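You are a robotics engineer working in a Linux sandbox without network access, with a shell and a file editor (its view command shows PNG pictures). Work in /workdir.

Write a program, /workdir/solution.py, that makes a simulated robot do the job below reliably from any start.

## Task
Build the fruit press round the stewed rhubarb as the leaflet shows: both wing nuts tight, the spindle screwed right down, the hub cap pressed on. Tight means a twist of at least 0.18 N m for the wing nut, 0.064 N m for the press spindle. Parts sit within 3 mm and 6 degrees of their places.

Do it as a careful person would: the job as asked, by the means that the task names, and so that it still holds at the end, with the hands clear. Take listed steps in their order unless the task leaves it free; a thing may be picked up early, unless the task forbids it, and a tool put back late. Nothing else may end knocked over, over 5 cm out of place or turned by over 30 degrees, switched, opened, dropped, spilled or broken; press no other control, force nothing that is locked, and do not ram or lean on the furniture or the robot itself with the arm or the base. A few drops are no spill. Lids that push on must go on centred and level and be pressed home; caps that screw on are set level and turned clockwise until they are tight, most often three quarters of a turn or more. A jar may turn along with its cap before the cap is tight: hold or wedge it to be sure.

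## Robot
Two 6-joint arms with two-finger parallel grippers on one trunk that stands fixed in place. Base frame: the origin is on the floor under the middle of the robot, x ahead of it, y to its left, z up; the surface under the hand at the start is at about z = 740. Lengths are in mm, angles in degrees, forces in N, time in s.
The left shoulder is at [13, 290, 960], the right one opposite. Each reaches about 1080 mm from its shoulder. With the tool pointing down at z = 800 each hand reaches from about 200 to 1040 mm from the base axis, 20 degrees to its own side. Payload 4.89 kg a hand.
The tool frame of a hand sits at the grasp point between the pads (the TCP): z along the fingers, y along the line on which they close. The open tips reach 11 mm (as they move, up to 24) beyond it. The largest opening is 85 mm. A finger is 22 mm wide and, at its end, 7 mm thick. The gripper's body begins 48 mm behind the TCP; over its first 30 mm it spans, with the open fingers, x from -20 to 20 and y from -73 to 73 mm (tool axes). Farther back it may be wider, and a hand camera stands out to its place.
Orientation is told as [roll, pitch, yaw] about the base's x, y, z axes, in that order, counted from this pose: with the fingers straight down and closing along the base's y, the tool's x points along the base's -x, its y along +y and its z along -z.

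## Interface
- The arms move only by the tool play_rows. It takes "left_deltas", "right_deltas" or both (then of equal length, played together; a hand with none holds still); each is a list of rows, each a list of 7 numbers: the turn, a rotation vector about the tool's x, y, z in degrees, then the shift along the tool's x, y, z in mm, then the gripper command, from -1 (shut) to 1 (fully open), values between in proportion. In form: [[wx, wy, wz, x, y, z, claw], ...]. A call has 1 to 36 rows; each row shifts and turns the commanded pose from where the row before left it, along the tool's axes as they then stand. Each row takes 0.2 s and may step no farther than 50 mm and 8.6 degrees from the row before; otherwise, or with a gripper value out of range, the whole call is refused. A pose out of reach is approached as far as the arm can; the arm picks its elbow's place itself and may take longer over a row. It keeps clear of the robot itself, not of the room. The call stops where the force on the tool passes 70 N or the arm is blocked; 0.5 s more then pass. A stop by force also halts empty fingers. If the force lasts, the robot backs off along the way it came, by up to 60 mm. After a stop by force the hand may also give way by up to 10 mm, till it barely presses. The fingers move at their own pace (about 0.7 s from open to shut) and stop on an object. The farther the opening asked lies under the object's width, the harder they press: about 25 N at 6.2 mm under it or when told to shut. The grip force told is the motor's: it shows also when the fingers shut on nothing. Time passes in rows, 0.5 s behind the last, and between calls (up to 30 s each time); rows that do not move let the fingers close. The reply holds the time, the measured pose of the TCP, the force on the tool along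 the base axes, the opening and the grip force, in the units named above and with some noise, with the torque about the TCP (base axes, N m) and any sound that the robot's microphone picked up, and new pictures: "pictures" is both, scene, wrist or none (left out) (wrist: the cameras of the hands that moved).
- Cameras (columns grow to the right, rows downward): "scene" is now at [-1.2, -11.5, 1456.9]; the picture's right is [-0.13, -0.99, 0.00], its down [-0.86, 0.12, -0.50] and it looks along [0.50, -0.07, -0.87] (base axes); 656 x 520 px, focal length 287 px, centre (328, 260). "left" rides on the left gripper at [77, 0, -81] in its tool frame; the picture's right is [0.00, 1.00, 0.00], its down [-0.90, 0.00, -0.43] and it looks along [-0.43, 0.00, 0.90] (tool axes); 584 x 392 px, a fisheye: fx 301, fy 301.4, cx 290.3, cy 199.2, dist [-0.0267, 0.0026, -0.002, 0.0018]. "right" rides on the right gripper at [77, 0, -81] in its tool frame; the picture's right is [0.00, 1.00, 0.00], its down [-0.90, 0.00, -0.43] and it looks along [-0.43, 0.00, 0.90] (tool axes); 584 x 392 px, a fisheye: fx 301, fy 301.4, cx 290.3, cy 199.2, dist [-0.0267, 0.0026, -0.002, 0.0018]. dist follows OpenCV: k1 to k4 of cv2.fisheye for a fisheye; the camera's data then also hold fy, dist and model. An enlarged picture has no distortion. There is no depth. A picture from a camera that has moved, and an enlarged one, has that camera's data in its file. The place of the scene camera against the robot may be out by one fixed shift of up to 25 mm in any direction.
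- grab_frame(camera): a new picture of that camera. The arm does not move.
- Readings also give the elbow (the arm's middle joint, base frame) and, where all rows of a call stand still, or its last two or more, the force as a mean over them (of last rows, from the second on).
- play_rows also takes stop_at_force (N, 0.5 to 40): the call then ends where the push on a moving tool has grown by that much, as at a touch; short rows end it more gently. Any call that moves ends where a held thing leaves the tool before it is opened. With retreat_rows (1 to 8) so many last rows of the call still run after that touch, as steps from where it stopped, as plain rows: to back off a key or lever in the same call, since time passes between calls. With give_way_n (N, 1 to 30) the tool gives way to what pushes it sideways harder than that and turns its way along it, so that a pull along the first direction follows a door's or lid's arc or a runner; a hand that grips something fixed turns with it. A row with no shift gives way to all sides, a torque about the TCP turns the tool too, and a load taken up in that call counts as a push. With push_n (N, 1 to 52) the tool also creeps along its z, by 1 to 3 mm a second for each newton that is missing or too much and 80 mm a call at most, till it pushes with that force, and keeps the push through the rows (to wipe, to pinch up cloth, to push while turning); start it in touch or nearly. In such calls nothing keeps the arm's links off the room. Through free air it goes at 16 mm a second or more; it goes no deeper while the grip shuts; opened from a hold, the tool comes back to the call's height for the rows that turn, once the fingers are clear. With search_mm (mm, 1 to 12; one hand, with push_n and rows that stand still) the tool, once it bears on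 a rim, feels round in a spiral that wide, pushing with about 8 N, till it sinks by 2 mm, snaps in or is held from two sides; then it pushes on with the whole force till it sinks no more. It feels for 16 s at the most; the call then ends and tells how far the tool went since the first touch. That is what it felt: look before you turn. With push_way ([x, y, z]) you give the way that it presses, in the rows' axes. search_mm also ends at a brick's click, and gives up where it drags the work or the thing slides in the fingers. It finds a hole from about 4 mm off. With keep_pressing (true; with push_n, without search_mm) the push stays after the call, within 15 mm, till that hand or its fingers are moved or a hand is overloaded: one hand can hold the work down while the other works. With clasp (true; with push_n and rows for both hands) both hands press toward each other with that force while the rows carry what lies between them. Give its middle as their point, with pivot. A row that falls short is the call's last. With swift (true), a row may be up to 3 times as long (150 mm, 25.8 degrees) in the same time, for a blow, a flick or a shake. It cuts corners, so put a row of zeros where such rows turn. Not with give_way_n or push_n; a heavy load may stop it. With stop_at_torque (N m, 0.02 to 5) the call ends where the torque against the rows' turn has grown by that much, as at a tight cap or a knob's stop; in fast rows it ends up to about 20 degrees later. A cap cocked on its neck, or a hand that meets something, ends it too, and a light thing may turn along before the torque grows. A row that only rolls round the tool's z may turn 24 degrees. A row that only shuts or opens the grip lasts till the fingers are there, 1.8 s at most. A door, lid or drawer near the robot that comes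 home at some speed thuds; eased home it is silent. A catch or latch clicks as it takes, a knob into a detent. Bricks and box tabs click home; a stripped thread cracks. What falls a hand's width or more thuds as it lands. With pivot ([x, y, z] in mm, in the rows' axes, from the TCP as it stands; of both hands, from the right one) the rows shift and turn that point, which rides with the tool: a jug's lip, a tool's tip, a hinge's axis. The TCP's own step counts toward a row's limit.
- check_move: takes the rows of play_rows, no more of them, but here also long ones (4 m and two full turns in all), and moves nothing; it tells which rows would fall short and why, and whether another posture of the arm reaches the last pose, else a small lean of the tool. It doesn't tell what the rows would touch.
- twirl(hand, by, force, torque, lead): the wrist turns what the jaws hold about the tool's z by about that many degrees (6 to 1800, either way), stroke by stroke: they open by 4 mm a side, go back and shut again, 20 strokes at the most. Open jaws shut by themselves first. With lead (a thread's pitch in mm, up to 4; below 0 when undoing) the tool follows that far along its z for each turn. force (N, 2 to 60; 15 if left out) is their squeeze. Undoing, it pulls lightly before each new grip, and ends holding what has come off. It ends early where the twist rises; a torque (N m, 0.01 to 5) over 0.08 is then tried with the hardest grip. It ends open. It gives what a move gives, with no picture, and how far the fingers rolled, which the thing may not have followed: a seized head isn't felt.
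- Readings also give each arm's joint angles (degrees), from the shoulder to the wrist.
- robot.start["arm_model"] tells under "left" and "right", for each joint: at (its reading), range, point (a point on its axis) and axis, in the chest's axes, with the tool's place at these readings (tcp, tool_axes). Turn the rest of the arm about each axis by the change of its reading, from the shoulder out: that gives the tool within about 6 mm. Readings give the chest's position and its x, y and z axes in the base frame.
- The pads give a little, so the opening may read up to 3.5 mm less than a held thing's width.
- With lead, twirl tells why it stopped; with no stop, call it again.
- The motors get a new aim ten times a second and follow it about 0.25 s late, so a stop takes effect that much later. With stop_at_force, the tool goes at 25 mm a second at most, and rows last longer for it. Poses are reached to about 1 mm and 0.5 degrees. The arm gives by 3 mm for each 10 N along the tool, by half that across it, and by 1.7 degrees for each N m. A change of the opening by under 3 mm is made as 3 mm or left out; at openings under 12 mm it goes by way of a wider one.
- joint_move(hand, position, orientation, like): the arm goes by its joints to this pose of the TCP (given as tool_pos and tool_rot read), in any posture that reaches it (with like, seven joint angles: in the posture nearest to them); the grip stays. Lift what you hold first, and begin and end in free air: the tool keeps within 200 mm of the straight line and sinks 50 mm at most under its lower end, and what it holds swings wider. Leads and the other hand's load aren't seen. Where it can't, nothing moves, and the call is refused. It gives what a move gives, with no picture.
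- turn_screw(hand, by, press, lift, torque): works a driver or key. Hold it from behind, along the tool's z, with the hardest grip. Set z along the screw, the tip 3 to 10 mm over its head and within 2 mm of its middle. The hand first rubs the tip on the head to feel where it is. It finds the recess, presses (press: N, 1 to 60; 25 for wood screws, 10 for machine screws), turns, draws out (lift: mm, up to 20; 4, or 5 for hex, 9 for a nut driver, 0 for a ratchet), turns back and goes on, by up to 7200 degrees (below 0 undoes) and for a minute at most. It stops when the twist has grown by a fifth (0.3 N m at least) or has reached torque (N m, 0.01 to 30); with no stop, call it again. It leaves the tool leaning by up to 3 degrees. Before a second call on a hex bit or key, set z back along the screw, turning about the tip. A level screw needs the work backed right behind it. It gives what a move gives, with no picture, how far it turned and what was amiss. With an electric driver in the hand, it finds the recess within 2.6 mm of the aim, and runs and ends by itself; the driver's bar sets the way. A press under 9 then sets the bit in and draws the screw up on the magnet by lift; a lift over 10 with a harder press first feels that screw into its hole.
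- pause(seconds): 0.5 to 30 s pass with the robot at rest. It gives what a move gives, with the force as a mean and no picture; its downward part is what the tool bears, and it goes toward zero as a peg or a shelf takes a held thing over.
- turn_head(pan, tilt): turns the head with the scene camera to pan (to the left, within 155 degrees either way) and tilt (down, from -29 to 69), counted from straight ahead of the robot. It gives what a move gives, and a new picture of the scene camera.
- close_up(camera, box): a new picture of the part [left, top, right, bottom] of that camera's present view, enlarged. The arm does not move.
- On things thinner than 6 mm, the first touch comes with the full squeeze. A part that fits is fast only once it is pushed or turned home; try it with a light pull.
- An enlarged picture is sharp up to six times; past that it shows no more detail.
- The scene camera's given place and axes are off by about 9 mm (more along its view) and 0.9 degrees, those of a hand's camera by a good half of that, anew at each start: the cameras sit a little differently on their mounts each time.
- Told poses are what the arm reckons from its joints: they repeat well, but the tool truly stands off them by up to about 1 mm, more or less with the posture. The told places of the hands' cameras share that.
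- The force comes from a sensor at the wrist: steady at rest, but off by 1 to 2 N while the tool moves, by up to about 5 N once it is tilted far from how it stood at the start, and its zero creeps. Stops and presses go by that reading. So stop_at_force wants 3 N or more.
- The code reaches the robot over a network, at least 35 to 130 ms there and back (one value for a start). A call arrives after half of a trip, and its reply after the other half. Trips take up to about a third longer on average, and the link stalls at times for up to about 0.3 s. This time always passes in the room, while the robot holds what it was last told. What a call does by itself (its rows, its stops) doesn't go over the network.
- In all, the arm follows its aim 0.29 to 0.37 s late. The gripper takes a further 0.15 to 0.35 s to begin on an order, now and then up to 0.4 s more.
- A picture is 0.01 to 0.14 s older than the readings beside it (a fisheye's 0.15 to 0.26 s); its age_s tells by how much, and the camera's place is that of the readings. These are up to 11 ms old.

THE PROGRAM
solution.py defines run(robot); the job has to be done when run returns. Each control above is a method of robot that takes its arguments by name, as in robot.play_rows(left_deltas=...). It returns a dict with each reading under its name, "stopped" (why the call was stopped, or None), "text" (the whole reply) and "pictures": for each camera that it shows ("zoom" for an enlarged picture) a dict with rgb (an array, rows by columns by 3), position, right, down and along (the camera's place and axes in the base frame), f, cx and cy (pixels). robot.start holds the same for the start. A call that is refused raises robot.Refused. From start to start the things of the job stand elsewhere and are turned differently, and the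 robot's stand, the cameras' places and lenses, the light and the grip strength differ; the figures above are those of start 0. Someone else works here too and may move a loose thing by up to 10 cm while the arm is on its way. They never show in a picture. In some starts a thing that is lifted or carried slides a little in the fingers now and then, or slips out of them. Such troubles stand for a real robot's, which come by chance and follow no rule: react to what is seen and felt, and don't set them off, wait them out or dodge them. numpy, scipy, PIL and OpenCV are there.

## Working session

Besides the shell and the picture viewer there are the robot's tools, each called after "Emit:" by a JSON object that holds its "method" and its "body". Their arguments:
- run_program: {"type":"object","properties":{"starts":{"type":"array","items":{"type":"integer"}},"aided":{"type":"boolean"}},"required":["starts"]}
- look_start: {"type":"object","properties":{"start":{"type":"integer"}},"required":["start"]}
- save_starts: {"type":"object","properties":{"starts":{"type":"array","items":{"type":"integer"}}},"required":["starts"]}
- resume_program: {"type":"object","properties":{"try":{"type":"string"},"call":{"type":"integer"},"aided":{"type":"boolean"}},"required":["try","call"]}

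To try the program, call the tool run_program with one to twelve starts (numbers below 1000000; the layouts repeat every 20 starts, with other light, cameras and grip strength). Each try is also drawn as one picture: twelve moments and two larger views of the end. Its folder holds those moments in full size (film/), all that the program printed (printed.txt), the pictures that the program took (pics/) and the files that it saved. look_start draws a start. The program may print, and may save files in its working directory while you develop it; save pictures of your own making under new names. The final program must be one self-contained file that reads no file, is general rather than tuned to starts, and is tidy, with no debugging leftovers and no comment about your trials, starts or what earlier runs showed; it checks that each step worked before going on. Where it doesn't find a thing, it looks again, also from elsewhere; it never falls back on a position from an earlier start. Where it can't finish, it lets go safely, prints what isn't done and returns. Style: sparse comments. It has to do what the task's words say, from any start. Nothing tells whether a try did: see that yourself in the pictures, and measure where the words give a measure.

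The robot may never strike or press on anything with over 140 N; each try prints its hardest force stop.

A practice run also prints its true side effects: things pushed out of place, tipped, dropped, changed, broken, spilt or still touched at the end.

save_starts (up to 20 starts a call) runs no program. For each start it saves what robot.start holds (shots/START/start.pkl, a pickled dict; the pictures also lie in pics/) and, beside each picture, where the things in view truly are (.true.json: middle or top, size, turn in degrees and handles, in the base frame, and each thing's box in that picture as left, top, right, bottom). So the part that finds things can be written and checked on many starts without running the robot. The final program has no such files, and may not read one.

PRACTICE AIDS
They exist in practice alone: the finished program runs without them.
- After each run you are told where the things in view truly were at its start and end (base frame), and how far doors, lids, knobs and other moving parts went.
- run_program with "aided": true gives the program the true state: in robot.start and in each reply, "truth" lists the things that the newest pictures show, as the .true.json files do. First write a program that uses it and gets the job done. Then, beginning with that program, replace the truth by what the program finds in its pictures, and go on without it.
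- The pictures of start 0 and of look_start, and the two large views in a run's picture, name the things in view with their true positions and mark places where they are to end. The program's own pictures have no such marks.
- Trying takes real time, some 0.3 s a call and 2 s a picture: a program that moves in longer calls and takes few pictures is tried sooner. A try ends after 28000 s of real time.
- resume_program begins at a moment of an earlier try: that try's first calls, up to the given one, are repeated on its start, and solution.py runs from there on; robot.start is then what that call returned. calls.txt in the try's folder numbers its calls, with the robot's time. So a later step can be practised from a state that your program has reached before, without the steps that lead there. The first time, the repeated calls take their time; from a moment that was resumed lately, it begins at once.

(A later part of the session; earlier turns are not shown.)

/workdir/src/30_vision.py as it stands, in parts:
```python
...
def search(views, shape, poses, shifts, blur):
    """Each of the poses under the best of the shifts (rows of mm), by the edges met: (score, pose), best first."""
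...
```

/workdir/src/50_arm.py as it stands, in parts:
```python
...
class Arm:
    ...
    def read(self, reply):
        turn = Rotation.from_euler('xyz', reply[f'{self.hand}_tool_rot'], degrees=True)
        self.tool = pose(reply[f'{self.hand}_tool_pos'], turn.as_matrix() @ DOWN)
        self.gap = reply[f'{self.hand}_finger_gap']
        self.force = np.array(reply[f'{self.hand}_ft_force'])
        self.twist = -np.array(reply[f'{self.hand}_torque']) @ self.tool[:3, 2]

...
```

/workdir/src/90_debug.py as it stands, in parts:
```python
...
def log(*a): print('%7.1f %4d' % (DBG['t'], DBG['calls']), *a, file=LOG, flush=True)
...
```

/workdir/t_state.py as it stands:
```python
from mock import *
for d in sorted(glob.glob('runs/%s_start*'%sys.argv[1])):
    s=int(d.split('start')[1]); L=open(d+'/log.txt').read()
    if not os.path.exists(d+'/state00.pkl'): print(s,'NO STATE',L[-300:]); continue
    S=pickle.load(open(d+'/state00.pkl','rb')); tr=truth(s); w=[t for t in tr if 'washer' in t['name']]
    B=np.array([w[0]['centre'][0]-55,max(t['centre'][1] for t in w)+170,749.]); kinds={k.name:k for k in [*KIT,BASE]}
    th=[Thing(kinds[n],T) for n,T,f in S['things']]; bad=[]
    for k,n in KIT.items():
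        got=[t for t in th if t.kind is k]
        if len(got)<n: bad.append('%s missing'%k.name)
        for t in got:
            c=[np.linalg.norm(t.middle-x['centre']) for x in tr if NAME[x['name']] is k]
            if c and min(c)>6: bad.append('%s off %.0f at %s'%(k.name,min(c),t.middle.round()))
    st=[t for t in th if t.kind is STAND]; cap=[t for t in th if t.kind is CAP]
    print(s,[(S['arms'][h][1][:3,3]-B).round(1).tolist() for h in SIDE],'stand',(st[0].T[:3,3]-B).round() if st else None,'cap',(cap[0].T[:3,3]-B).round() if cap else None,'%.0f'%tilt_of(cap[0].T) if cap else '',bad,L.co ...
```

Emit:
{"method": "run_program", "body": {"starts": [50,51,52,53,54,55,56,57,58,59]}}

```text
start 50: the program ran to its end; ended at 610 s after 341 calls; force stops 0; side effects: none; picture: runs/016_start50/film.png
truly, at the start (base frame, mm): juice pan middle [365.0, 215.0, 761.0], turned -90.0 degrees; press basket middle [530.0, 215.0, 786.0], turned -90.0 degrees; half-round board middle [344.0, 346.0, 764.0], turned -24.0 degrees; pressing block middle [346.0, -314.0, 759.0], turned 102.0 degrees; spacer collar middle [365.0, -445.0, 750.0], turned 2.0 degrees; thick washer middle [445.0, -180.0, 758.0], turned -90.0 degrees; half-round board middle [556.0, 359.0, 764.0], turned 20.0 degrees; pressing block middle [309.0, -396.0, 759.0], turned 167.0 degrees; spacer collar middle [320.0, -224.0, 761.0], turned -55.0 degrees; thick washer middle [445.0, -240.0, 758.0], turned -90.0 degrees; pressure pad middle [549.0, -393.0, 756.0], turned -47.0 degrees; cross beam middle [550.0, -10.0, 759.0], turned -90.0 degrees; hand wheel middle [535.0, -290.0, 759.0], turned -90.0 degrees; wing nut middle [445.0, -297.0, 757.0], turned -157.0 degrees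; wing nut middle [417.0, -425.0, 748.0], turned 155.0 degrees; press spindle middle [492.0, -179.0, 764.0], turned 67.0 degrees
truly, at the end (base frame, mm): juice pan middle [389.0, -11.0, 785.0], turned -29.0 degrees; press basket middle [390.0, -10.0, 814.0], turned -53.0 degrees; half-round board middle [413.0, -10.0, 837.0], turned -90.0 degrees; pressing block middle [389.0, 10.0, 863.0], turned 90.0 degrees; spacer collar middle [390.0, -110.0, 887.0], turned -154.0 degrees; thick washer middle [445.0, -180.0, 758.0], turned -90.0 degrees; half-round board middle [367.0, -10.0, 837.0], turned 90.0 degrees; pressing block middle [390.0, -29.0, 863.0], turned -89.0 degrees; spacer collar middle [391.0, 90.0, 887.0], turned -25.0 degrees; thick washer middle [445.0, -240.0, 758.0], turned -90.0 degrees; pressure pad middle [391.0, -10.0, 880.0], turned -2.0 degrees; cross beam middle [390.0, -11.0, 909.0], turned -90.0 degrees; hand wheel middle [535.0, -290.0, 759.0], turned -90.0 degrees; wing nut middle [443.0, -298.0, 757.0], turned -157.0 degrees; wing nut middle [417.0, -425.0, 748.0], turned 155.0 degrees; press spindle middle [490.0, -178.0, 764.0], turned 155.0 degrees

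start 51: the program ran to its end; ended at 593 s after 583 calls; force stops 0; side effects: none; picture: runs/016_start51/film.png
truly, at the start (base frame, mm): juice pan middle [315.0, 215.0, 761.0], turned -90.0 degrees; press basket middle [480.0, 215.0, 786.0], turned -90.0 degrees; half-round board middle [286.0, 367.0, 764.0], turned -81.0 degrees; pressing block middle [222.0, -176.0, 759.0], turned 74.0 degrees; spacer collar middle [234.0, -386.0, 761.0], turned -122.0 degrees; thick washer middle [395.0, -180.0, 758.0], turned -90.0 degrees; half-round board middle [435.0, 348.0, 764.0], turned 0.0 degrees; spacer collar middle [328.0, -409.0, 761.0], turned -115.0 degrees; thick washer middle [395.0, -240.0, 758.0], turned -90.0 degrees; pressure pad middle [396.0, -432.0, 753.0], turned -25.0 degrees; cross beam middle [500.0, -10.0, 759.0], turned -90.0 degrees; hand wheel middle [485.0, -290.0, 759.0], turned -90.0 degrees; wing nut middle [393.0, -301.0, 757.0], turned 83.0 degrees; wing nut middle [289.0, -414.0, 757.0], turned -74.0 degrees; press spindle middle [450.0, -205.0, 764.0], turned 115.0 degrees; hub cap middle [480.0, -388.0, 756.0], turned 0.0 degrees
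truly, at the end (base frame, mm): juice pan middle [340.0, -10.0, 785.0], turned -149.0 degrees; press basket middle [341.0, -9.0, 814.0], turned -130.0 degrees; half-round board middle [286.0, 366.0, 764.0], turned -82.0 degrees; pressing block middle [222.0, -176.0, 759.0], turned 74.0 degrees; spacer collar middle [234.0, -386.0, 761.0], turned -123.0 degrees; thick washer middle [395.0, -180.0, 758.0], turned -90.0 degrees; half-round board middle [364.0, -11.0, 837.0], turned -90.0 degrees; pressing block middle [221.0, -444.0, 750.0], turned -85.0 degrees; spacer collar middle [328.0, -409.0, 761.0], turned -116.0 degrees; thick washer middle [395.0, -240.0, 758.0], turned -90.0 degrees; pressure pad middle [396.0, -433.0, 753.0], turned -25.0 degrees; cross beam middle [500.0, -10.0, 759.0], turned -90.0 degrees; hand wheel middle [485.0, -290.0, 759.0], turned -90.0 degrees; wing nut middle [393.0, -303.0, 757.0], turned 83.0 degrees; wing nut middle [290.0, -417.0, 757.0], turned -74.0 degrees; press spindle middle [448.0, -206.0, 764.0], turned -165.0 degrees
Stopped: there is no way to grip the half-round board
Not fitted: half-round board, pressing block, pressing block, pressure pad, spacer collar, spacer collar, cross beam, washer, washer, wing nut, wing nut, spindle, hand wheel, hub cap

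start 52: the program ran to its end; ended at 629 s after 355 calls; force stops 0; side effects: none; picture: runs/016_start52/film.png
truly, at the start (base frame, mm): juice pan middle [315.0, 115.0, 761.0], turned -90.0 degrees; press basket middle [472.0, 129.0, 786.0], turned -12.0 degrees; half-round board middle [313.0, 257.0, 764.0], turned -171.0 degrees; pressing block middle [370.0, -554.0, 755.0], turned -36.0 degrees; spacer collar middle [298.0, -463.0, 761.0], turned -118.0 degrees; thick washer middle [395.0, -280.0, 758.0], turned -90.0 degrees; half-round board middle [454.0, 261.0, 764.0], turned 35.0 degrees; pressing block middle [241.0, -546.0, 750.0], turned 83.0 degrees; spacer collar middle [519.0, -548.0, 752.0], turned -94.0 degrees; thick washer middle [395.0, -340.0, 758.0], turned -90.0 degrees; pressure pad middle [285.0, -407.0, 756.0], turned -90.0 degrees; cross beam middle [500.0, -110.0, 759.0], turned -90.0 degrees; hand wheel middle [485.0, -390.0, 759.0], turned -90.0 degrees; wing nut middle [375.0, -398.0, 757.0], turned 56.0 degrees; wing nut middle [356.0, -474.0, 757.0], turned -13.0 degrees; press spindle middle [490.0, -290.0, 797.0], turned -90.0 degrees
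truly, at the end (base frame, mm): juice pan middle [341.0, -110.0, 785.0], turned -151.0 degrees; press basket middle [340.0, -110.0, 814.0], turned 10.0 degrees; half-round board middle [363.0, -110.0, 837.0], turned -90.0 degrees; pressing block middle [340.0, -90.0, 863.0], turned 90.0 degrees; spacer collar middle [341.0, -10.0, 887.0], turned 40.0 degrees; thick washer middle [395.0, -280.0, 758.0], turned -90.0 degrees; half-round board middle [317.0, -109.0, 837.0], turned 90.0 degrees; pressing block middle [339.0, -130.0, 863.0], turned -90.0 degrees; spacer collar middle [341.0, -210.0, 887.0], turned -48.0 degrees; thick washer middle [395.0, -340.0, 758.0], turned -90.0 degrees; pressure pad middle [340.0, -110.0, 880.0], turned 14.0 degrees; cross beam middle [340.0, -110.0, 909.0], turned -90.0 degrees; hand wheel middle [485.0, -390.0, 759.0], turned -90.0 degrees; wing nut middle [374.0, -400.0, 757.0], turned 56.0 degrees; wing nut middle [354.0, -473.0, 757.0], turned -14.0 degrees; press spindle middle [490.0, -290.0, 797.0], turned -90.0 degrees

start 53: the program ran to its end; ended at 580 s after 339 calls; force stops 0; side effects: none; picture: runs/016_start53/film.png
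truly, at the start (base frame, mm): juice pan middle [382.0, 209.0, 761.0], turned -85.0 degrees; press basket middle [580.0, 215.0, 786.0], turned -90.0 degrees; half-round board middle [405.0, 348.0, 764.0], turned 0.0 degrees; pressing block middle [326.0, -215.0, 759.0], turned -116.0 degrees; spacer collar middle [480.0, -309.0, 761.0], turned -69.0 degrees; thick washer middle [495.0, -180.0, 758.0], turned -90.0 degrees; half-round board middle [569.0, 342.0, 764.0], turned 38.0 degrees; pressing block middle [599.0, -445.0, 750.0], turned 80.0 degrees; spacer collar middle [333.0, -339.0, 761.0], turned 58.0 degrees; thick washer middle [495.0, -240.0, 758.0], turned -90.0 degrees; pressure pad middle [414.0, -439.0, 752.0], turned 34.0 degrees; cross beam middle [597.0, 19.0, 759.0], turned 98.0 degrees; hand wheel middle [585.0, -290.0, 759.0], turned -90.0 degrees; wing nut middle [387.0, -327.0, 757.0], turned 125.0 degrees; wing nut middle [493.0, -365.0, 757.0], turned -107.0 degrees; press spindle middle [542.0, -206.0, 764.0], turned 65.0 degrees
truly, at the end (base frame, mm): juice pan middle [439.0, -10.0, 785.0], turned -151.0 degrees; press basket middle [440.0, -9.0, 814.0], turned -50.0 degrees; half-round board middle [464.0, -10.0, 837.0], turned -90.0 degrees; pressing block middle [439.0, 10.0, 863.0], turned -90.0 degrees; spacer collar middle [440.0, 90.0, 887.0], turned -24.0 degrees; thick washer middle [495.0, -180.0, 758.0], turned -90.0 degrees; half-round board middle [416.0, -10.0, 837.0], turned 90.0 degrees; pressing block middle [440.0, -30.0, 863.0], turned 90.0 degrees; spacer collar middle [440.0, -110.0, 887.0], turned 117.0 degrees; thick washer middle [495.0, -240.0, 758.0], turned -90.0 degrees; pressure pad middle [439.0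, -9.0, 880.0], turned 109.0 degrees; cross beam middle [441.0, -10.0, 909.0], turned 90.0 degrees; hand wheel middle [585.0, -290.0, 759.0], turned -90.0 degrees; wing nut middle [386.0, -325.0, 757.0], turned 125.0 degrees; wing nut middle [492.0, -368.0, 757.0], turned -107.0 degrees; press spindle middle [540.0, -205.0, 764.0], turned 154.0 degrees

start 54: the program ran to its end; ended at 670 s after 379 calls; force stops 0; side effects: none; picture: runs/016_start54/film.png
truly, at the start (base frame, mm): juice pan middle [365.0, 115.0, 761.0], turned -90.0 degrees; press basket middle [544.0, 125.0, 786.0], turned 20.0 degrees; half-round board middle [355.0, 249.0, 764.0], turned 0.0 degrees; pressing block middle [284.0, -276.0, 759.0], turned 104.0 degrees; spacer collar middle [299.0, -498.0, 761.0], turned 136.0 degrees; thick washer middle [445.0, -280.0, 758.0], turned -90.0 degrees; half-round board middle [485.0, 249.0, 764.0], turned 0.0 degrees; pressing block middle [386.0, -472.0, 759.0], turned 103.0 degrees; spacer collar middle [278.0, -413.0, 761.0], turned 154.0 degrees; thick washer middle [445.0, -340.0, 758.0], turned -90.0 degrees; pressure pad middle [335.0, -407.0, 756.0], turned -90.0 degrees; cross beam middle [550.0, -110.0, 759.0], turned -90.0 degrees; hand wheel middle [535.0, -390.0, 759.0], turned -90.0 degrees; wing nut middle [442.0, -414.0, 757.0], turned 59.0 degrees; wing nut middle [381.0, -533.0, 749.0], turned 18.0 degrees; press spindle middle [495.0, -307.0, 764.0], turned 161.0 degrees
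truly, at the end (base frame, mm): juice pan middle [391.0, -111.0, 785.0], turned -151.0 degrees; press basket middle [390.0, -110.0, 814.0], turned 50.0 degrees; half-round board middle [414.0, -109.0, 837.0], turned -90.0 degrees; pressing block middle [390.0, -90.0, 863.0], turned 90.0 degrees; spacer collar middle [390.0, -210.0, 887.0], turned -165.0 degrees; thick washer middle [445.0, -280.0, 758.0], turned -90.0 degrees; half-round board middle [367.0, -109.0, 837.0], turned 89.0 degrees; pressing block middle [390.0, -129.0, 863.0], turned 90.0 degrees; spacer collar middle [390.0, -9.0, 887.0], turned -131.0 degrees; thick washer middle [445.0, -340.0, 758.0], turned -90.0 degrees; pressure pad middle [389.0, -109.0, 880.0], turned -46.0 degrees; cross beam middle [390.0, -111.0, 909.0], turned -90.0 degrees; hand wheel middle [535.0, -390.0, 759.0], turned -90.0 degrees; wing nut middle [442.0, -414.0, 757.0], turned 59.0 degrees; wing nut middle [381.0, -533.0, 749.0], turned 18.0 degrees; press spindle middle [495.0, -307.0, 764.0], turned 161.0 degrees

start 55: the program ran to its end; ended at 626 s after 366 calls; force stops 1, the hardest at 70 N; side effects: none; picture: runs/016_start55/film.png
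truly, at the start (base frame, mm): juice pan middle [335.0, 232.0, 761.0], turned -177.0 degrees; press basket middle [561.0, 179.0, 786.0], turned -179.0 degrees; half-round board middle [468.0, 357.0, 764.0], turned -102.0 degrees; pressing block middle [277.0, -183.0, 759.0], turned 35.0 degrees; spacer collar middle [301.0, -379.0, 761.0], turned 95.0 degrees; thick washer middle [445.0, -180.0, 758.0], turned -90.0 degrees; half-round board middle [577.0, 344.0, 764.0], turned -19.0 degrees; pressing block middle [292.0, -283.0, 759.0], turned -65.0 degrees; spacer collar middle [490.0, -181.0, 761.0], turned -179.0 degrees; thick washer middle [445.0, -240.0, 758.0], turned -90.0 degrees; pressure pad middle [493.0, -450.0, 747.0], turned 145.0 degrees; cross beam middle [509.0, -38.0, 759.0], turned 89.0 degrees; hand wheel middle [535.0, -290.0, 759.0], turned -90.0 degrees; wing nut middle [412.0, -261.0, 757.0], turned -91.0 degrees; wing nut middle [463.0, -363.0, 757.0], turned -121.0 degrees; press spindle middle [558.0, -103.0, 764.0], turned -105.0 degrees
truly, at the end (base frame, mm): juice pan middle [391.0, -9.0, 785.0], turned 90.0 degrees; press basket middle [391.0, -10.0, 814.0], turned -150.0 degrees; half-round board middle [414.0, -10.0, 837.0], turned -90.0 degrees; pressing block middle [390.0, 10.0, 863.0], turned 90.0 degrees; spacer collar middle [301.0, -379.0, 761.0], turned 95.0 degrees; thick washer middle [445.0, -180.0, 758.0], turned -90.0 degrees; half-round board middle [368.0, -10.0, 837.0], turned 90.0 degrees; pressing block middle [390.0, -29.0, 863.0], turned 90.0 degrees; spacer collar middle [490.0, -181.0, 761.0], turned -179.0 degrees; thick washer middle [445.0, -240.0, 758.0], turned -90.0 degrees; pressure pad middle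 [391.0, -9.0, 880.0], turned -155.0 degrees; cross beam middle [509.0, -38.0, 759.0], turned 89.0 degrees; hand wheel middle [535.0, -290.0, 759.0], turned -90.0 degrees; wing nut middle [412.0, -258.0, 757.0], turned -91.0 degrees; wing nut middle [462.0, -365.0, 757.0], turned -121.0 degrees; press spindle middle [555.0, -102.0, 764.0], turned 166.0 degrees
Stopped: the fingers did not get round the spacer collar
Not fitted: spacer collar, spacer collar, cross beam, washer, washer, wing nut, wing nut, spindle, hand wheel, hub cap

start 56: the program ran to its end; ended at 642 s after 331 calls; force stops 0; side effects: none; picture: runs/016_start56/film.png
truly, at the start (base frame, mm): juice pan middle [315.0, 165.0, 761.0], turned -90.0 degrees; press basket middle [480.0, 165.0, 786.0], turned -90.0 degrees; half-round board middle [294.0, 298.0, 764.0], turned -9.0 degrees; pressing block middle [224.0, -71.0, 759.0], turned 175.0 degrees; spacer collar middle [489.0, -490.0, 750.0], turned -3.0 degrees; thick washer middle [395.0, -230.0, 758.0], turned -90.0 degrees; half-round board middle [495.0, 288.0, 764.0], turned 75.0 degrees; pressing block middle [295.0, -290.0, 759.0], turned -90.0 degrees; spacer collar middle [326.0, -366.0, 761.0], turned 72.0 degrees; thick washer middle [395.0, -290.0, 758.0], turned -90.0 degrees; pressure pad middle [236.0, -454.0, 756.0], turned 37.0 degrees; cross beam middle [500.0, -60.0, 759.0], turned -90.0 degrees; hand wheel middle [485.0, -340.0, 759.0], turned -90.0 degrees; wing nut middle [401.0, -393.0, 757.0], turned 18.0 degrees; wing nut middle [369.0, -492.0, 748.0], turned -173.0 degrees; press spindle middle [452.0, -249.0, 764.0], turned 100.0 degrees
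truly, at the end (base frame, mm): juice pan middle [341.0, -60.0, 785.0], turned -150.0 degrees; press basket middle [341.0, -59.0, 814.0], turned -130.0 degrees; half-round board middle [363.0, -61.0, 837.0], turned -91.0 degrees; pressing block middle [341.0, -39.0, 863.0], turned 89.0 degrees; spacer collar middle [489.0, -490.0, 750.0], turned -3.0 degrees; thick washer middle [395.0, -230.0, 758.0], turned -90.0 degrees; half-round board middle [317.0, -59.0, 837.0], turned 90.0 degrees; pressing block middle [340.0, -80.0, 863.0], turned -90.0 degrees; spacer collar middle [326.0, -366.0, 761.0], turned 72.0 degrees; thick washer middle [395.0, -290.0, 758.0], turned -90.0 degrees; pressure pad middle [236.0, -454.0, 756.0], turned 37.0 degrees; cross beam middle [500.0, -60.0, 759.0], turned -90.0 degrees; hand wheel middle [485.0, -340.0, 759.0], turned -90.0 degrees; wing nut middle [398.0, -394.0, 757.0], turned 18.0 degrees; wing nut middle [369.0, -492.0, 748.0], turned -173.0 degrees; press spindle middle [449.0, -249.0, 764.0], turned -172.0 degrees
Stopped: there is no way to grip the pressure pad
Not fitted: pressure pad, spacer collar, spacer collar, cross beam, washer, washer, wing nut, wing nut, spindle, hand wheel, hub cap

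start 57: the program ran to its end; ended at 566 s after 342 calls; force stops 0; side effects: none; picture: runs/016_start57/film.png
truly, at the start (base frame, mm): juice pan middle [465.0, 165.0, 761.0], turned -90.0 degrees; press basket middle [630.0, 165.0, 786.0], turned -90.0 degrees; half-round board middle [455.0, 299.0, 764.0], turned 0.0 degrees; pressing block middle [373.0, -236.0, 759.0], turned -29.0 degrees; spacer collar middle [465.0, -284.0, 761.0], turned -163.0 degrees; thick washer middle [545.0, -230.0, 758.0], turned -90.0 degrees; half-round board middle [599.0, 315.0, 764.0], turned 125.0 degrees; pressing block middle [562.0, -500.0, 750.0], turned -103.0 degrees; spacer collar middle [641.0, -380.0, 761.0], turned 98.0 degrees; thick washer middle [545.0, -290.0, 758.0], turned -90.0 degrees; pressure pad middle [381.0, -327.0, 756.0], turned 114.0 degrees; cross beam middle [650.0, -60.0, 759.0], turned -90.0 degrees; hand wheel middle [427.0, -495.0, 755.0], turned -89.0 degrees; wing nut middle [591.0, -316.0, 757.0], turned 87.0 degrees; wing nut middle [508.0, -339.0, 757.0], turned -76.0 degrees; press spindle middle [650.0, -278.0, 764.0], turned 26.0 degrees
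truly, at the end (base frame, mm): juice pan middle [490.0, -60.0, 785.0], turned -30.0 degrees; press basket middle [490.0, -60.0, 814.0], turned -90.0 degrees; half-round board middle [513.0, -60.0, 837.0], turned -90.0 degrees; pressing block middle [490.0, -39.0, 863.0], turned -90.0 degrees; spacer collar middle [490.0, 40.0, 887.0], turned -133.0 degrees; thick washer middle [545.0, -230.0, 758.0], turned -90.0 degrees; half-round board middle [467.0, -60.0, 837.0], turned 90.0 degrees; pressing block middle [490.0, -80.0, 863.0], turned 90.0 degrees; spacer collar middle [490.0, -159.0, 887.0], turned 127.0 degrees; thick washer middle [545.0, -290.0, 758.0], turned -90.0 degrees; pressure pad middle [491.0, -59.0, 880.0], turned 116.0 degrees; cross beam middle [491.0, -60.0, 909.0], turned -90.0 degrees; hand wheel middle [427.0, -495.0, 755.0], turned -89.0 degrees; wing nut middle [591.0, -313.0, 757.0], turned 87.0 degrees; wing nut middle [507.0, -336.0, 757.0], turned -76.0 degrees; press spindle middle [649.0, -275.0, 764.0], turned 111.0 degrees

start 58: the program ran to its end; ended at 552 s after 341 calls; force stops 0; side effects: none; picture: runs/016_start58/film.png
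truly, at the start (base frame, mm): juice pan middle [389.0, 210.0, 761.0], turned 169.0 degrees; press basket middle [583.0, 197.0, 786.0], turned 95.0 degrees; half-round board middle [407.0, 366.0, 764.0], turned -121.0 degrees; pressing block middle [429.0, -181.0, 759.0], turned 97.0 degrees; spacer collar middle [470.0, -451.0, 752.0], turned 19.0 degrees; thick washer middle [495.0, -180.0, 758.0], turned -90.0 degrees; half-round board middle [560.0, 360.0, 764.0], turned -32.0 degrees; pressing block middle [395.0, -240.0, 759.0], turned -90.0 degrees; spacer collar middle [353.0, -451.0, 752.0], turned 105.0 degrees; thick washer middle [495.0, -240.0, 758.0], turned -90.0 degrees; pressure pad middle [321.0, -372.0, 756.0], turned 117.0 degrees; cross beam middle [600.0, -10.0, 759.0], turned -90.0 degrees; hand wheel middle [608.0, -284.0, 759.0], turned -168.0 degrees; wing nut middle [455.0, -284.0, 757.0], turned 42.0 degrees; wing nut middle [527.0, -402.0, 757.0], turned -31.0 degrees; press spindle middle [600.0, -149.0, 764.0], turned 7.0 degrees
truly, at the end (base frame, mm): juice pan middle [441.0, -11.0, 785.0], turned 90.0 degrees; press basket middle [441.0, -10.0, 814.0], turned 110.0 degrees; half-round board middle [464.0, -9.0, 837.0], turned -90.0 degrees; pressing block middle [439.0, 10.0, 863.0], turned 90.0 degrees; spacer collar middle [440.0, 90.0, 887.0], turned 78.0 degrees; thick washer middle [495.0, -180.0, 758.0], turned -90.0 degrees; half-round board middle [417.0, -10.0, 837.0], turned 91.0 degrees; pressing block middle [439.0, -30.0, 863.0], turned -90.0 degrees; spacer collar middle [439.0, -110.0, 887.0], turned -166.0 degrees; thick washer middle [495.0, -240.0, 758.0], turned -90.0 degrees; pressure pad middle [441.0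, -10.0, 880.0], turned 41.0 degrees; cross beam middle [440.0, -10.0, 909.0], turned -90.0 degrees; hand wheel middle [608.0, -284.0, 759.0], turned -168.0 degrees; wing nut middle [453.0, -286.0, 757.0], turned 42.0 degrees; wing nut middle [525.0, -401.0, 757.0], turned -31.0 degrees; press spindle middle [600.0, -147.0, 764.0], turned 96.0 degrees

start 59: the program ran to its end; ended at 636 s after 364 calls; force stops 0; side effects: none; picture: runs/016_start59/film.png
truly, at the start (base frame, mm): juice pan middle [365.0, 165.0, 761.0], turned -90.0 degrees; press basket middle [530.0, 165.0, 786.0], turned -90.0 degrees; half-round board middle [355.0, 298.0, 764.0], turned 0.0 degrees; pressing block middle [339.0, -272.0, 759.0], turned -178.0 degrees; spacer collar middle [371.0, -457.0, 761.0], turned 59.0 degrees; thick washer middle [445.0, -230.0, 758.0], turned -90.0 degrees; half-round board middle [556.0, 279.0, 764.0], turned 145.0 degrees; pressing block middle [297.0, -489.0, 750.0], turned 75.0 degrees; spacer collar middle [495.0, -425.0, 761.0], turned 3.0 degrees; thick washer middle [445.0, -290.0, 758.0], turned -90.0 degrees; pressure pad middle [289.0, -390.0, 756.0], turned -179.0 degrees; cross beam middle [550.0, -60.0, 759.0], turned -90.0 degrees; hand wheel middle [523.0, -338.0, 759.0], turned 165.0 degrees; wing nut middle [431.0, -382.0, 757.0], turned -153.0 degrees; wing nut middle [452.0, -485.0, 748.0], turned 32.0 degrees; press spindle middle [566.0, -212.0, 764.0], turned 68.0 degrees
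truly, at the end (base frame, mm): juice pan middle [390.0, -59.0, 785.0], turned -31.0 degrees; press basket middle [389.0, -59.0, 814.0], turned -57.0 degrees; half-round board middle [414.0, -61.0, 837.0], turned -91.0 degrees; pressing block middle [389.0, -40.0, 863.0], turned -91.0 degrees; spacer collar middle [390.0, -159.0, 887.0], turned 104.0 degrees; thick washer middle [445.0, -230.0, 758.0], turned -90.0 degrees; half-round board middle [367.0, -60.0, 837.0], turned 90.0 degrees; pressing block middle [389.0, -79.0, 863.0], turned -90.0 degrees; spacer collar middle [390.0, 39.0, 887.0], turned 64.0 degrees; thick washer middle [445.0, -290.0, 758.0], turned -90.0 degrees; pressure pad middle [391.0, -59.0, 880.0], turned -134.0 degrees; cross beam middle [390.0, -59.0, 909.0], turned -90.0 degrees; hand wheel middle [523.0, -338.0, 759.0], turned 165.0 degrees; wing nut middle [431.0, -382.0, 757.0], turned -153.0 degrees; wing nut middle [452.0, -485.0, 748.0], turned 32.0 degrees; press spindle middle [566.0, -212.0, 764.0], turned 68.0 degrees
```

```bash
cd /workdir && export OMP_NUM_THREADS=1
cat > t_log.py <<'E'
import sys,glob,re,collections
import numpy as np
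st=collections.defaultdict(list)
for d in sorted(glob.glob('runs/%s_start*'%sys.argv[1]),key=lambda d:int(d.split('start')[1])):
    L=open(d+'/log.txt').read().split('\n'); step=''; out=[]; last=None
    for l in L:
        b=l[13:]
        if b.startswith('=== STEP'): step=' '.join(b.split(' wall')[0].split()[2:]); name=' '.join(step.split()[1:])
        elif 'TROUBLE' in b or b.startswith('SURVEY') and step or 'limit' in b or 'Traceback' in l:
            m='[%s] %s'%(step,b.replace('TROUBLE in ','')[:70] if 'limit' not in b else 'FORCE LIMIT')
            if last and last[0]==m: last[1]+=1
            else: last=[m,1,l[8:12].strip()]; out.append(last)
        for key in ('inspect','last look','hold'):
            if b.startswith(key): st[key,name].append(float(re.search(r' (\d\.\d\d) ',b).group(1)))
    print(d.split('start')[1],L[-2][:8].strip(),L[-2][13:],'|','; '.join('%s@%s%s'%(m,c,' x%d'%n if n>1 else '') for m,n,c in out[:9]))
if 'stats' in sys.argv:
    for k,v in sorted(st.items()): print(k,len(v),np.percentile(v,[0,10,50,100]).round(2))
E
python3 t_log.py 016 stats; python3 t_state.py 016; sed -n '/STEP 2/,/STEP 3/p' runs/016_start53/log.txt | cut -c1-190
```

```text
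50 609.5 END done 10 wall 828 cpu 71 | [9 cross beam] put : the arm fell short@335
51 586.3 END done 3 wall 786 cpu 104 | [1 basket] pick : the fingers missed the basket@99 x2; [1 basket] put : stopped in row 5 (left hand): the held thing left the tool; the @129; [1 basket] pick : the fingers missed the basket@144 x2; [3 half-round board] pick : there is no way to grip the half-round board@255 x9; [3 half-round board] fit_part : there is no way to grip the half-round board@583
52 629.2 END done 10 wall 826 cpu 72 | [1 basket] pick : the fingers missed the basket@100
53 579.5 END done 10 wall 784 cpu 71 | 
54 670.0 END done 10 wall 868 cpu 100 | [7 spacer collar] pick : the spacer collar has moved@265; [7 spacer collar] SURVEY@271
55 625.6 END done 7 wall 770 cpu 83 | [7 spacer collar] pick : the fingers did not get round the spacer collar@269; [7 spacer collar] FORCE LIMIT@280 x2; [7 spacer collar] pick : the fingers did not get round the spacer collar@292 x7; [7 spacer collar] fit_part : the fingers did not get round the spacer collar@364
56 642.2 END done 6 wall 830 cpu 122 | [1 basket] pick : the fingers missed the basket@99 x2; [6 pressure pad] pick : there is no way to grip the pressure pad@275 x9; [6 pressure pad] fit_part : there is no way to grip the pressure pad@329
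57 566.2 END done 10 wall 755 cpu 70 | 
58 552.3 END done 10 wall 751 cpu 71 | 
59 635.8 END done 10 wall 869 cpu 74 | 
('hold', 'basket') 21 [0.41 0.74 0.78 0.84]
('hold', 'cross beam') 14 [0.88 0.9  0.94 0.99]
('hold', 'half-round board') 39 [0.68 0.76 0.82 0.92]
('hold', 'juice pan') 20 [0.5  0.59 0.66 0.77]
('hold', 'pressing block') 38 [0.57 0.84 0.92 1.  ]
('hold', 'pressure pad') 16 [0.73 0.79 0.84 0.9 ]
('hold', 'spacer collar') 28 [0.86 0.9  0.94 0.98]
('inspect', 'basket') 28 [0.65 0.71 0.82 0.9 ]
('inspect', 'cross beam') 14 [0.88 0.9  0.94 1.  ]
('inspect', 'half-round board') 48 [0.85 0.9  0.95 0.98]
('inspect', 'juice pan') 20 [0.61 0.7  0.78 0.84]
('inspect', 'pressing block') 36 [0.82 0.82 0.92 1.  ]
('inspect', 'pressure pad') 25 [0.85 0.86 0.92 0.99]
('inspect', 'spacer collar') 39 [0.11 0.93 0.97 1.  ]
('last look', 'basket') 18 [0.67 0.68 0.72 0.78]
('last look', 'cross beam') 7 [0.94 0.94 0.97 0.99]
('last look', 'half-round board') 20 [0.8  0.86 0.9  0.97]
('last look', 'juice pan') 10 [0.49 0.56 0.64 0.82]
('last look', 'pressing block') 18 [0.87 0.88 0.94 1.  ]
('last look', 'pressure pad') 8 [0.81 0.81 0.92 0.99]
('last look', 'spacer collar') 24 [0.24 0.93 0.96 1.  ]
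50 [[-0.0, 0.4, 0.0], [0.2, -0.1, -0.3]] stand [ 150. -179.   -0.] cap [  77. -394.   -1.] 3 [] 1 0 e 10 wall 828 cpu 71
51 [[-0.4, -0.6, 0.4], [-0.6, -0.4, 0.5]] stand [ 149. -180.   -0.] cap [ 139. -379.    1.] 2 ['pressure pad off 6 at [ 396. -433.  747.]', 'spacer collar off 320 at [ 622. -536.  751.]'] 15 297 e 3 wall 786 cpu 104
52 [[0.1, 0.0, 0.3], [1.0, -0.0, 1.6]] stand [ 151. -180.    1.] cap [ 129. -449.   -6.] 3 [] 1 0 e 10 wall 826 cpu 72
53 [[0.0, -1.5, 0.2], [-0.6, -0.5, 0.1]] stand [ 149. -180.    0.] cap [ 143. -370.   -1.] 3 [] 0 0 e 10 wall 784 cpu 71
54 [[0.2, 0.2, 1.2], [-0.6, 0.0, 0.1]] stand [ 149. -179.   -0.] cap [ 102. -392.   -0.] 3 ['wing nut off 100 at [ 480. -516.  755.]', 'spacer collar off 405 at [ 684. -626.  751.]', 'spacer collar off 181 at [ 225. -663.  752.]'] 1 0  10 wall 868 cpu 100
55 [[0.4, -0.5, 0.7], [0.4, -0.5, 1.7]] stand [ 151. -180.    1.] cap [ 145. -371.    1.] 1 [] 10 0 ne 7 wall 770 cpu 83
56 [[0.6, -1.0, 0.5], [-0.2, -0.2, 0.2]] stand [ 149. -179.    0.] cap [ 108. -444.   -9.] 1 [] 12 6 e 6 wall 830 cpu 122
57 [[-0.1, 0.3, 0.7], [0.8, 0.4, 0.6]] stand [ 151. -180.   -0.] cap [ 158. -397.   -1.] 2 [] 0 0 e 10 wall 755 cpu 70
58 [[-0.4, -0.3, -0.0], [0.2, -0.5, 0.8]] stand [ 150. -180.    1.] cap [ 166. -409.   -0.] 2 [] 0 0 e 10 wall 751 cpu 71
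59 [[-0.8, -0.1, 0.2], [0.1, 0.6, 0.8]] stand [ 150. -179.    0.] cap [ 129. -445.   -8.] 3 [] 0 0 e 10 wall 869 cpu 74
  217.7  113 === STEP 2 half-round board wall 399 cpu 53
  217.7  113 - locate left
  222.0  115      . l 16 {} [415.7, 315.6, 876.3] [0.3, 25.4, -74.9] F [0.1, -1.0, 0.3] T [0.13, 0.04, -0.04] gap 85.3 0.1  
  226.7  118      . l 19 {} [438.2, 366.5, 875.6] [0.2, -9.1, -150.2] F [0.3, -0.4, 0.3] T [0.09, 0.03, -0.02] gap 85.3 0.0  
  226.7  119 inspect half-round board 0.92 [405.4 324.2 748. ] tilt 0.4 yaw -0.4 moved 1.4 1.9 miss 364.0 -73.2 89.9
  226.7  119 - pick left
  226.7  119 plan left pinch [ 0. 20. 23.] facing 90 lean 0 depth 7 [405.9 344.3 788.5] tilt 179.6 yaw 179.6
  233.9  121      . l 30 {} [407.6, 344.4, 811.6] [-0.1, 0.1, -0.5] F [0.4, -0.8, 0.1] T [0.12, 0.07, 0.01] gap 23.1 0.1  
  233.9  122 last look 0.90 [405.7 324.4 748.1] tilt 0.4 yaw -0.3 moved 0.4 0.2
  235.3  123      . l 3 {} [405.6, 344.4, 800.6] [-0.1, 0.6, -0.5] F [1.2, 0.1, 0.6] T [0.0, 0.16, 0.01] gap 23.1 0.2  
  236.8  124      . l 4 {'stop_at_force': 3.5} [406.4, 344.3, 789.1] [-0.1, 0.2, 0.0] F [0.2, -0.7, 0.7] T [0.11, 0.03, 0.01] gap 23.1 0.0  
  238.4  125      . l 1 {} [406.3, 344.3, 789.0] [-0.1, 0.1, 0.0] F [-2.3, -0.9, 5.7] T [0.08, -0.08, 0.01] gap 13.9 28.3  
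  238.4  125 - lift left
  240.1  126      . l 5 {} [406.5, 344.4, 813.8] [-0.1, 0.2, 0.0] F [0.0, -0.4, -0.7] T [0.07, 0.0, 0.0] gap 13.9 28.0  
  240.1  126 - put left
  240.1  127 hold 0.80 shift [-0.  -0.2 -0.3] turn [-0.  -1.  -0.1] gap 13.9
  246.0  129      . l 23 {} [461.1, -11.4, 911.5] [0.1, 0.5, -90.0] F [0.8, -0.5, 0.2] T [0.08, 0.11, 0.01] gap 13.9 28.2  
  246.0  130 hold 0.77 shift [-0.2  0.1 -0.3] turn [0.1 0.2 0.6] gap 13.9
  246.0  130 - lower left
  247.6  131      . l 3 {} [460.2, -11.4, 903.1] [0.1, 0.5, -89.5] F [0.1, 0.0, -0.2] T [0.0, 0.03, 0.02] gap 13.9 28.4  
  248.9  132      . l 3 {} [460.2, -12.3, 898.1] [0.1, 0.5, -89.5] F [0.3, -0.2, -0.1] T [0.03, 0.06, 0.02] gap 13.9 27.5  
  252.0  133      . l 11 {'stop_at_force': 12.0} [460.3, -11.9, 862.0] [0.2, 0.3, -89.6] F [0.5, -0.8, 1.7] T [0.11, 0.13, 0.0] gap 13.9 27.8 STOP stopped in row 11 (left hand): the force on
  253.4  134      . l 1 {} [460.3, -11.9, 862.0] [0.2, 0.3, -89.6] F [0.7, -0.7, 0.4] T [0.11, 0.1, 0.01] gap 24.1 0.0  
  255.1  135      . l 5 {} [460.1, -11.6, 897.0] [0.2, 0.3, -89.6] F [1.0, -0.6, 0.1] T [0.08, 0.16, 0.01] gap 24.1 0.1  
  255.1  135 - locate left
  258.9  137      . l 14 {} [439.3, -36.2, 949.1] [0.1, 25.5, -134.8] F [0.6, -0.9, -0.4] T [0.08, 0.09, 0.04] gap 85.3 0.1  
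  265.5  140      . l 28 {} [429.3, -20.7, 948.9] [0.1, -9.4, 14.8] F [0.6, -0.7, 0.4] T [0.06, 0.1, 0.03] gap 85.3 0.0  
  265.5  141 inspect half-round board 0.93 [440.1 -11.6 821. ] tilt 0.2 yaw -90.0 moved 0.6 0.5 miss 0.2 -1.3 0.4
  265.5  141 === STEP 3 half-round board wall 446 cpu 54
```

```bash
cd /workdir && cat > lg.sh <<'E'
#!/bin/bash
# lg.sh RUN START FROM TO : log lines by call number
awk -v a=$3 -v b=$4 '{c=substr($0,9,4)+0} c>=a&&c<=b' runs/$1_start$2/log.txt | grep -v "  found" | sed -e 's/stopped in row//; s/ hand)//; s/, /,/g; s/  */ /g; s/{} //' | cut -c1-${5:-190}
E
chmod +x lg.sh; ./lg.sh 016 51 94 129 | grep -v "^ *[0-9.]* [0-9]* - "; ./lg.sh 016 51 226 232 260; ./lg.sh 016 50 330 336
```

```text
 182.8 94 last look 0.69 [479.6 215.2 748.3] tilt 0.3 yaw 10.1 moved 0.6 0.2
 184.5 95 . l 4 [479.2,163.7,835.6] [0.2,0.4,179.8] F [-0.2,0.1,0.2] T [-0.01,-0.02,-0.03] gap 15.5 0.0 
 185.8 96 . l 3 {'stop_at_force': 3.5} [478.8,163.6,824.7] [0.2,0.4,179.8] F [-0.2,0.0,0.0] T [0.01,-0.03,0.0] gap 15.5 0.0 
 187.1 97 . l 1 [479.3,163.6,824.8] [0.1,0.4,-179.8] F [2.3,-0.1,0.5] T [0.02,-0.02,-0.11] gap 9.2 22.7 
 188.4 98 . l 1 [479.3,163.6,824.8] [0.1,0.4,-179.8] F [0.3,-0.1,0.3] T [0.02,0.04,-0.01] gap 16.0 0.1 
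 189.9 99 . l 4 [479.1,163.6,849.1] [0.1,0.5,-179.8] F [-0.1,0.3,-0.4] T [-0.03,-0.01,-0.01] gap 16.0 0.0 
 189.9 99 TROUBLE in pick : the fingers missed the basket
 193.1 101 . l 11 [444.3,215.2,911.9] [-0.1,25.6,-179.9] F [1.6,0.5,-0.8] T [-0.06,0.13,-0.05] gap 85.3 0.0 
 198.9 104 . l 24 [457.2,252.7,908.9] [0.1,-9.2,-59.9] F [0.9,0.4,-0.5] T [-0.04,0.13,-0.05] gap 85.3 0.1 
 198.9 105 inspect basket 0.72 [478.9 214.8 748.3] tilt 0.5 yaw 10.9 moved 0.8 1.1 miss 265.1 -28.6 1.1
 198.9 105 plan left pinch [-51.8 0. 62. ] facing 360 lean 0 depth 11 [428.7 205.2 824.2] tilt 179.5 yaw 100.9
 203.0 107 . l 13 [428.6,204.9,857.1] [-0.6,-0.1,-79.1] F [-0.4,0.0,-0.1] T [0.01,-0.04,-0.01] gap 16.0 0.1 
 203.0 108 last look 0.73 [479. 214.5 748.2] tilt 0.3 yaw 10.9 moved 0.3 0.2
 204.7 109 . l 4 [428.7,204.8,836.2] [-0.1,0.3,-79.1] F [-0.4,0.5,0.0] T [-0.08,-0.07,0.0] gap 16.0 0.0 
 206.2 110 . l 4 {'stop_at_force': 3.5} [429.1,204.8,823.3] [-0.7,-0.1,-79.1] F [0.1,0.3,-0.1] T [-0.03,0.03,-0.02] gap 16.0 0.0 
 207.7 111 . l 1 [429.2,204.9,823.3] [-0.5,-0.1,-79.1] F [0.5,0.6,0.1] T [0.01,-0.05,-0.02] gap 9.2 22.9 
 209.6 112 . l 1 [429.2,204.9,823.3] [-0.5,-0.1,-79.1] F [-0.2,0.2,0.1] T [-0.03,-0.01,-0.02] gap 16.0 0.0 
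 211.2 113 . l 4 [428.7,205.1,848.1] [-0.5,-0.1,-79.1] F [-0.1,-0.1,-0.4] T [0.01,0.0,-0.03] gap 16.0 0.0 
 211.2 113 TROUBLE in pick : the fingers missed the basket
 215.3 115 . l 16 [454.8,190.3,910.9] [0.1,25.4,-134.9] F [0.4,0.0,-1.2] T [0.06,-0.03,0.0] gap 85.3 0.1 
 219.1 118 . l 14 [490.7,257.3,908.0] [-0.2,-9.7,-105.0] F [-0.2,0.5,-0.5] T [-0.05,-0.03,-0.02] gap 85.3 0.1 
 219.1 119 inspect basket 0.79 [478.5 214.9 748.4] tilt 0.4 yaw 10.6 moved 0.7 0.4 miss 264.7 -28.4 0.8
 219.1 119 plan left pinch [-39.7 33.3 62. ] facing 320 lean 0 depth 11 [433.7 239.9 824.2] tilt 179.6 yaw 60.6
 223.2 121 . l 13 [434.5,240.3,855.2] [-0.5,-0.1,-119.6] F [0.1,-0.9,0.1] T [0.12,0.03,0.0] gap 15.5 0.1 
 223.2 122 last look 0.68 [478.6 214.2 748.3] tilt 0.3 yaw 10.5 moved 0.7 0.1
 224.9 123 . l 4 [433.1,239.3,836.3] [-0.1,0.1,-119.6] F [0.2,-0.2,0.0] T [0.03,0.05,-0.01] gap 15.5 0.0 
 226.4 124 . l 4 {'stop_at_force': 3.5} [433.8,239.0,823.5] [0.0,0.1,-119.6] F [0.1,-0.2,0.5] T [0.02,0.02,-0.01] gap 15.5 0.1 
 227.9 125 . l 1 [433.9,239.2,823.5] [0.0,0.1,-118.8] F [0.4,0.4,0.3] T [0.06,0.02,0.14] gap 7.6 22.5 
 229.7 126 . l 5 [433.3,239.6,847.6] [-0.3,0.2,-118.9] F [-0.5,1.9,-0.8] T [0.02,-0.01,0.06] gap 6.7 23.1 
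 229.7 127 hold 0.45 shift [ 0.9 0.2 18. ] turn [-0.1 2.7 0.8] gap 6.7
 233.0 129 . l 31 [433.8,238.8,942.6] [-0.2,0.2,-119.1] F [0.2,-0.5,-0.2] T [0.08,0.04,-0.03] gap 0.0 18.6 STOP 5 (left: the held thing left the tool; the commanded pose is now the measured 
 233.0 129 TROUBLE in put : 5 (left: the held thing left the tool; the commanded pose is now the measured one
 383.4 226 check: right hand would fall short: row 16,17,18,19 (row 16: the arm would meet the other arm; short by 61.0 mm and 1.0 degrees; no clear posture reaches the last pose from here)
 383.4 227 check: right hand would fall short: row 16,17,18,19 (row 16: the arm would meet the other arm; short by 63.0 mm and 1.0 degrees; no clear posture reaches the last pose from here)
 383.4 228 check: right hand would fall short: row 16,17,18,19 (row 16: the arm would meet the other arm; short by 61.0 mm and 1.0 degrees; no clear posture reaches the last pose from here)
 383.4 228 plan right pinch [12. 20. 23.] facing 270 lean 0 depth 7 [284.8 353.8 789.2] tilt 179.8 yaw -81.5
 383.4 229 check: right hand would fall short: row 16,17,18,19 (row 16: the arm would meet the other arm; short by 56.0 mm and 4.0 degrees; no clear posture reaches the last pose from here)
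 383.4 230 check: right hand would fall short: row 16,17,18,19 (row 16: the arm would meet the other arm; short by 59.0 mm and 5.0 degrees; no clear posture reaches the last pose from here)
 383.4 231 check: right hand would fall short: row 16,17,18,19 (row 16: the arm would meet the other arm; short by 57.0 mm and 4.0 degrees; no clear posture reaches the last pose from here)
 383.4 231 plan right pinch [-12. 20. 23.] facing 270 lean 0 depth 7 [281.3 377.5 789.3] tilt 179.8 yaw -81.5
 383.4 232 check: right hand would fall short: row 17,18,19,20 (row 17: the arm would meet the other arm; short by 64.0 mm and 5.0 degrees; no clear posture reaches the last pose from here)
 585.6 330 . r 3 [390.4,-9.9,961.7] [1.2,0.3,-90.2] F [-1.1,0.5,-3.9] T [-0.05,-0.17,0.01] gap 33.9 32.9 
 587.7 331 . r 11 {'stop_at_force': 15} [390.5,-10.0,946.0] [1.2,0.3,-90.1] F [-1.7,0.9,-1.5] T [-0.18,-0.18,-0.01] gap 33.9 33.2 STOP 8 (right: the force on the tool changed by as much as w
 594.3 332 . r 2 {'push_n': 10,'search_mm': 4,'push_way': [-0.0052359638314195805,-0.020942132809846914,0.9997669787286092]} [390.3,-9.8,925.8] [0.0,-3.9,-90.1] F [-0.6,0.7,-1.7] T [0.17,-0.
 595.5 333 . r 2 {'stop_at_force': 15} [390.5,-9.7,925.8] [0.1,-3.9,-90.1] F [-2.2,-1.3,10.1] T [-0.07,-0.05,0.02] gap 33.9 33.2 
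 597.1 334 . r 1 [390.5,-9.8,925.9] [0.1,-3.8,-90.1] F [-0.6,0.4,0.9] T [-0.03,-0.11,0.02] gap 43.7 0.1 
 598.9 335 . r 5 [389.8,-7.3,955.5] [0.1,-3.8,-90.1] F [-0.6,0.2,-0.2] T [-0.01,-0.1,0.01] gap 43.7 0.1 
 598.9 335 TROUBLE in put : the arm fell short
 598.9 335 - recover right
 598.9 335 - locate right
```

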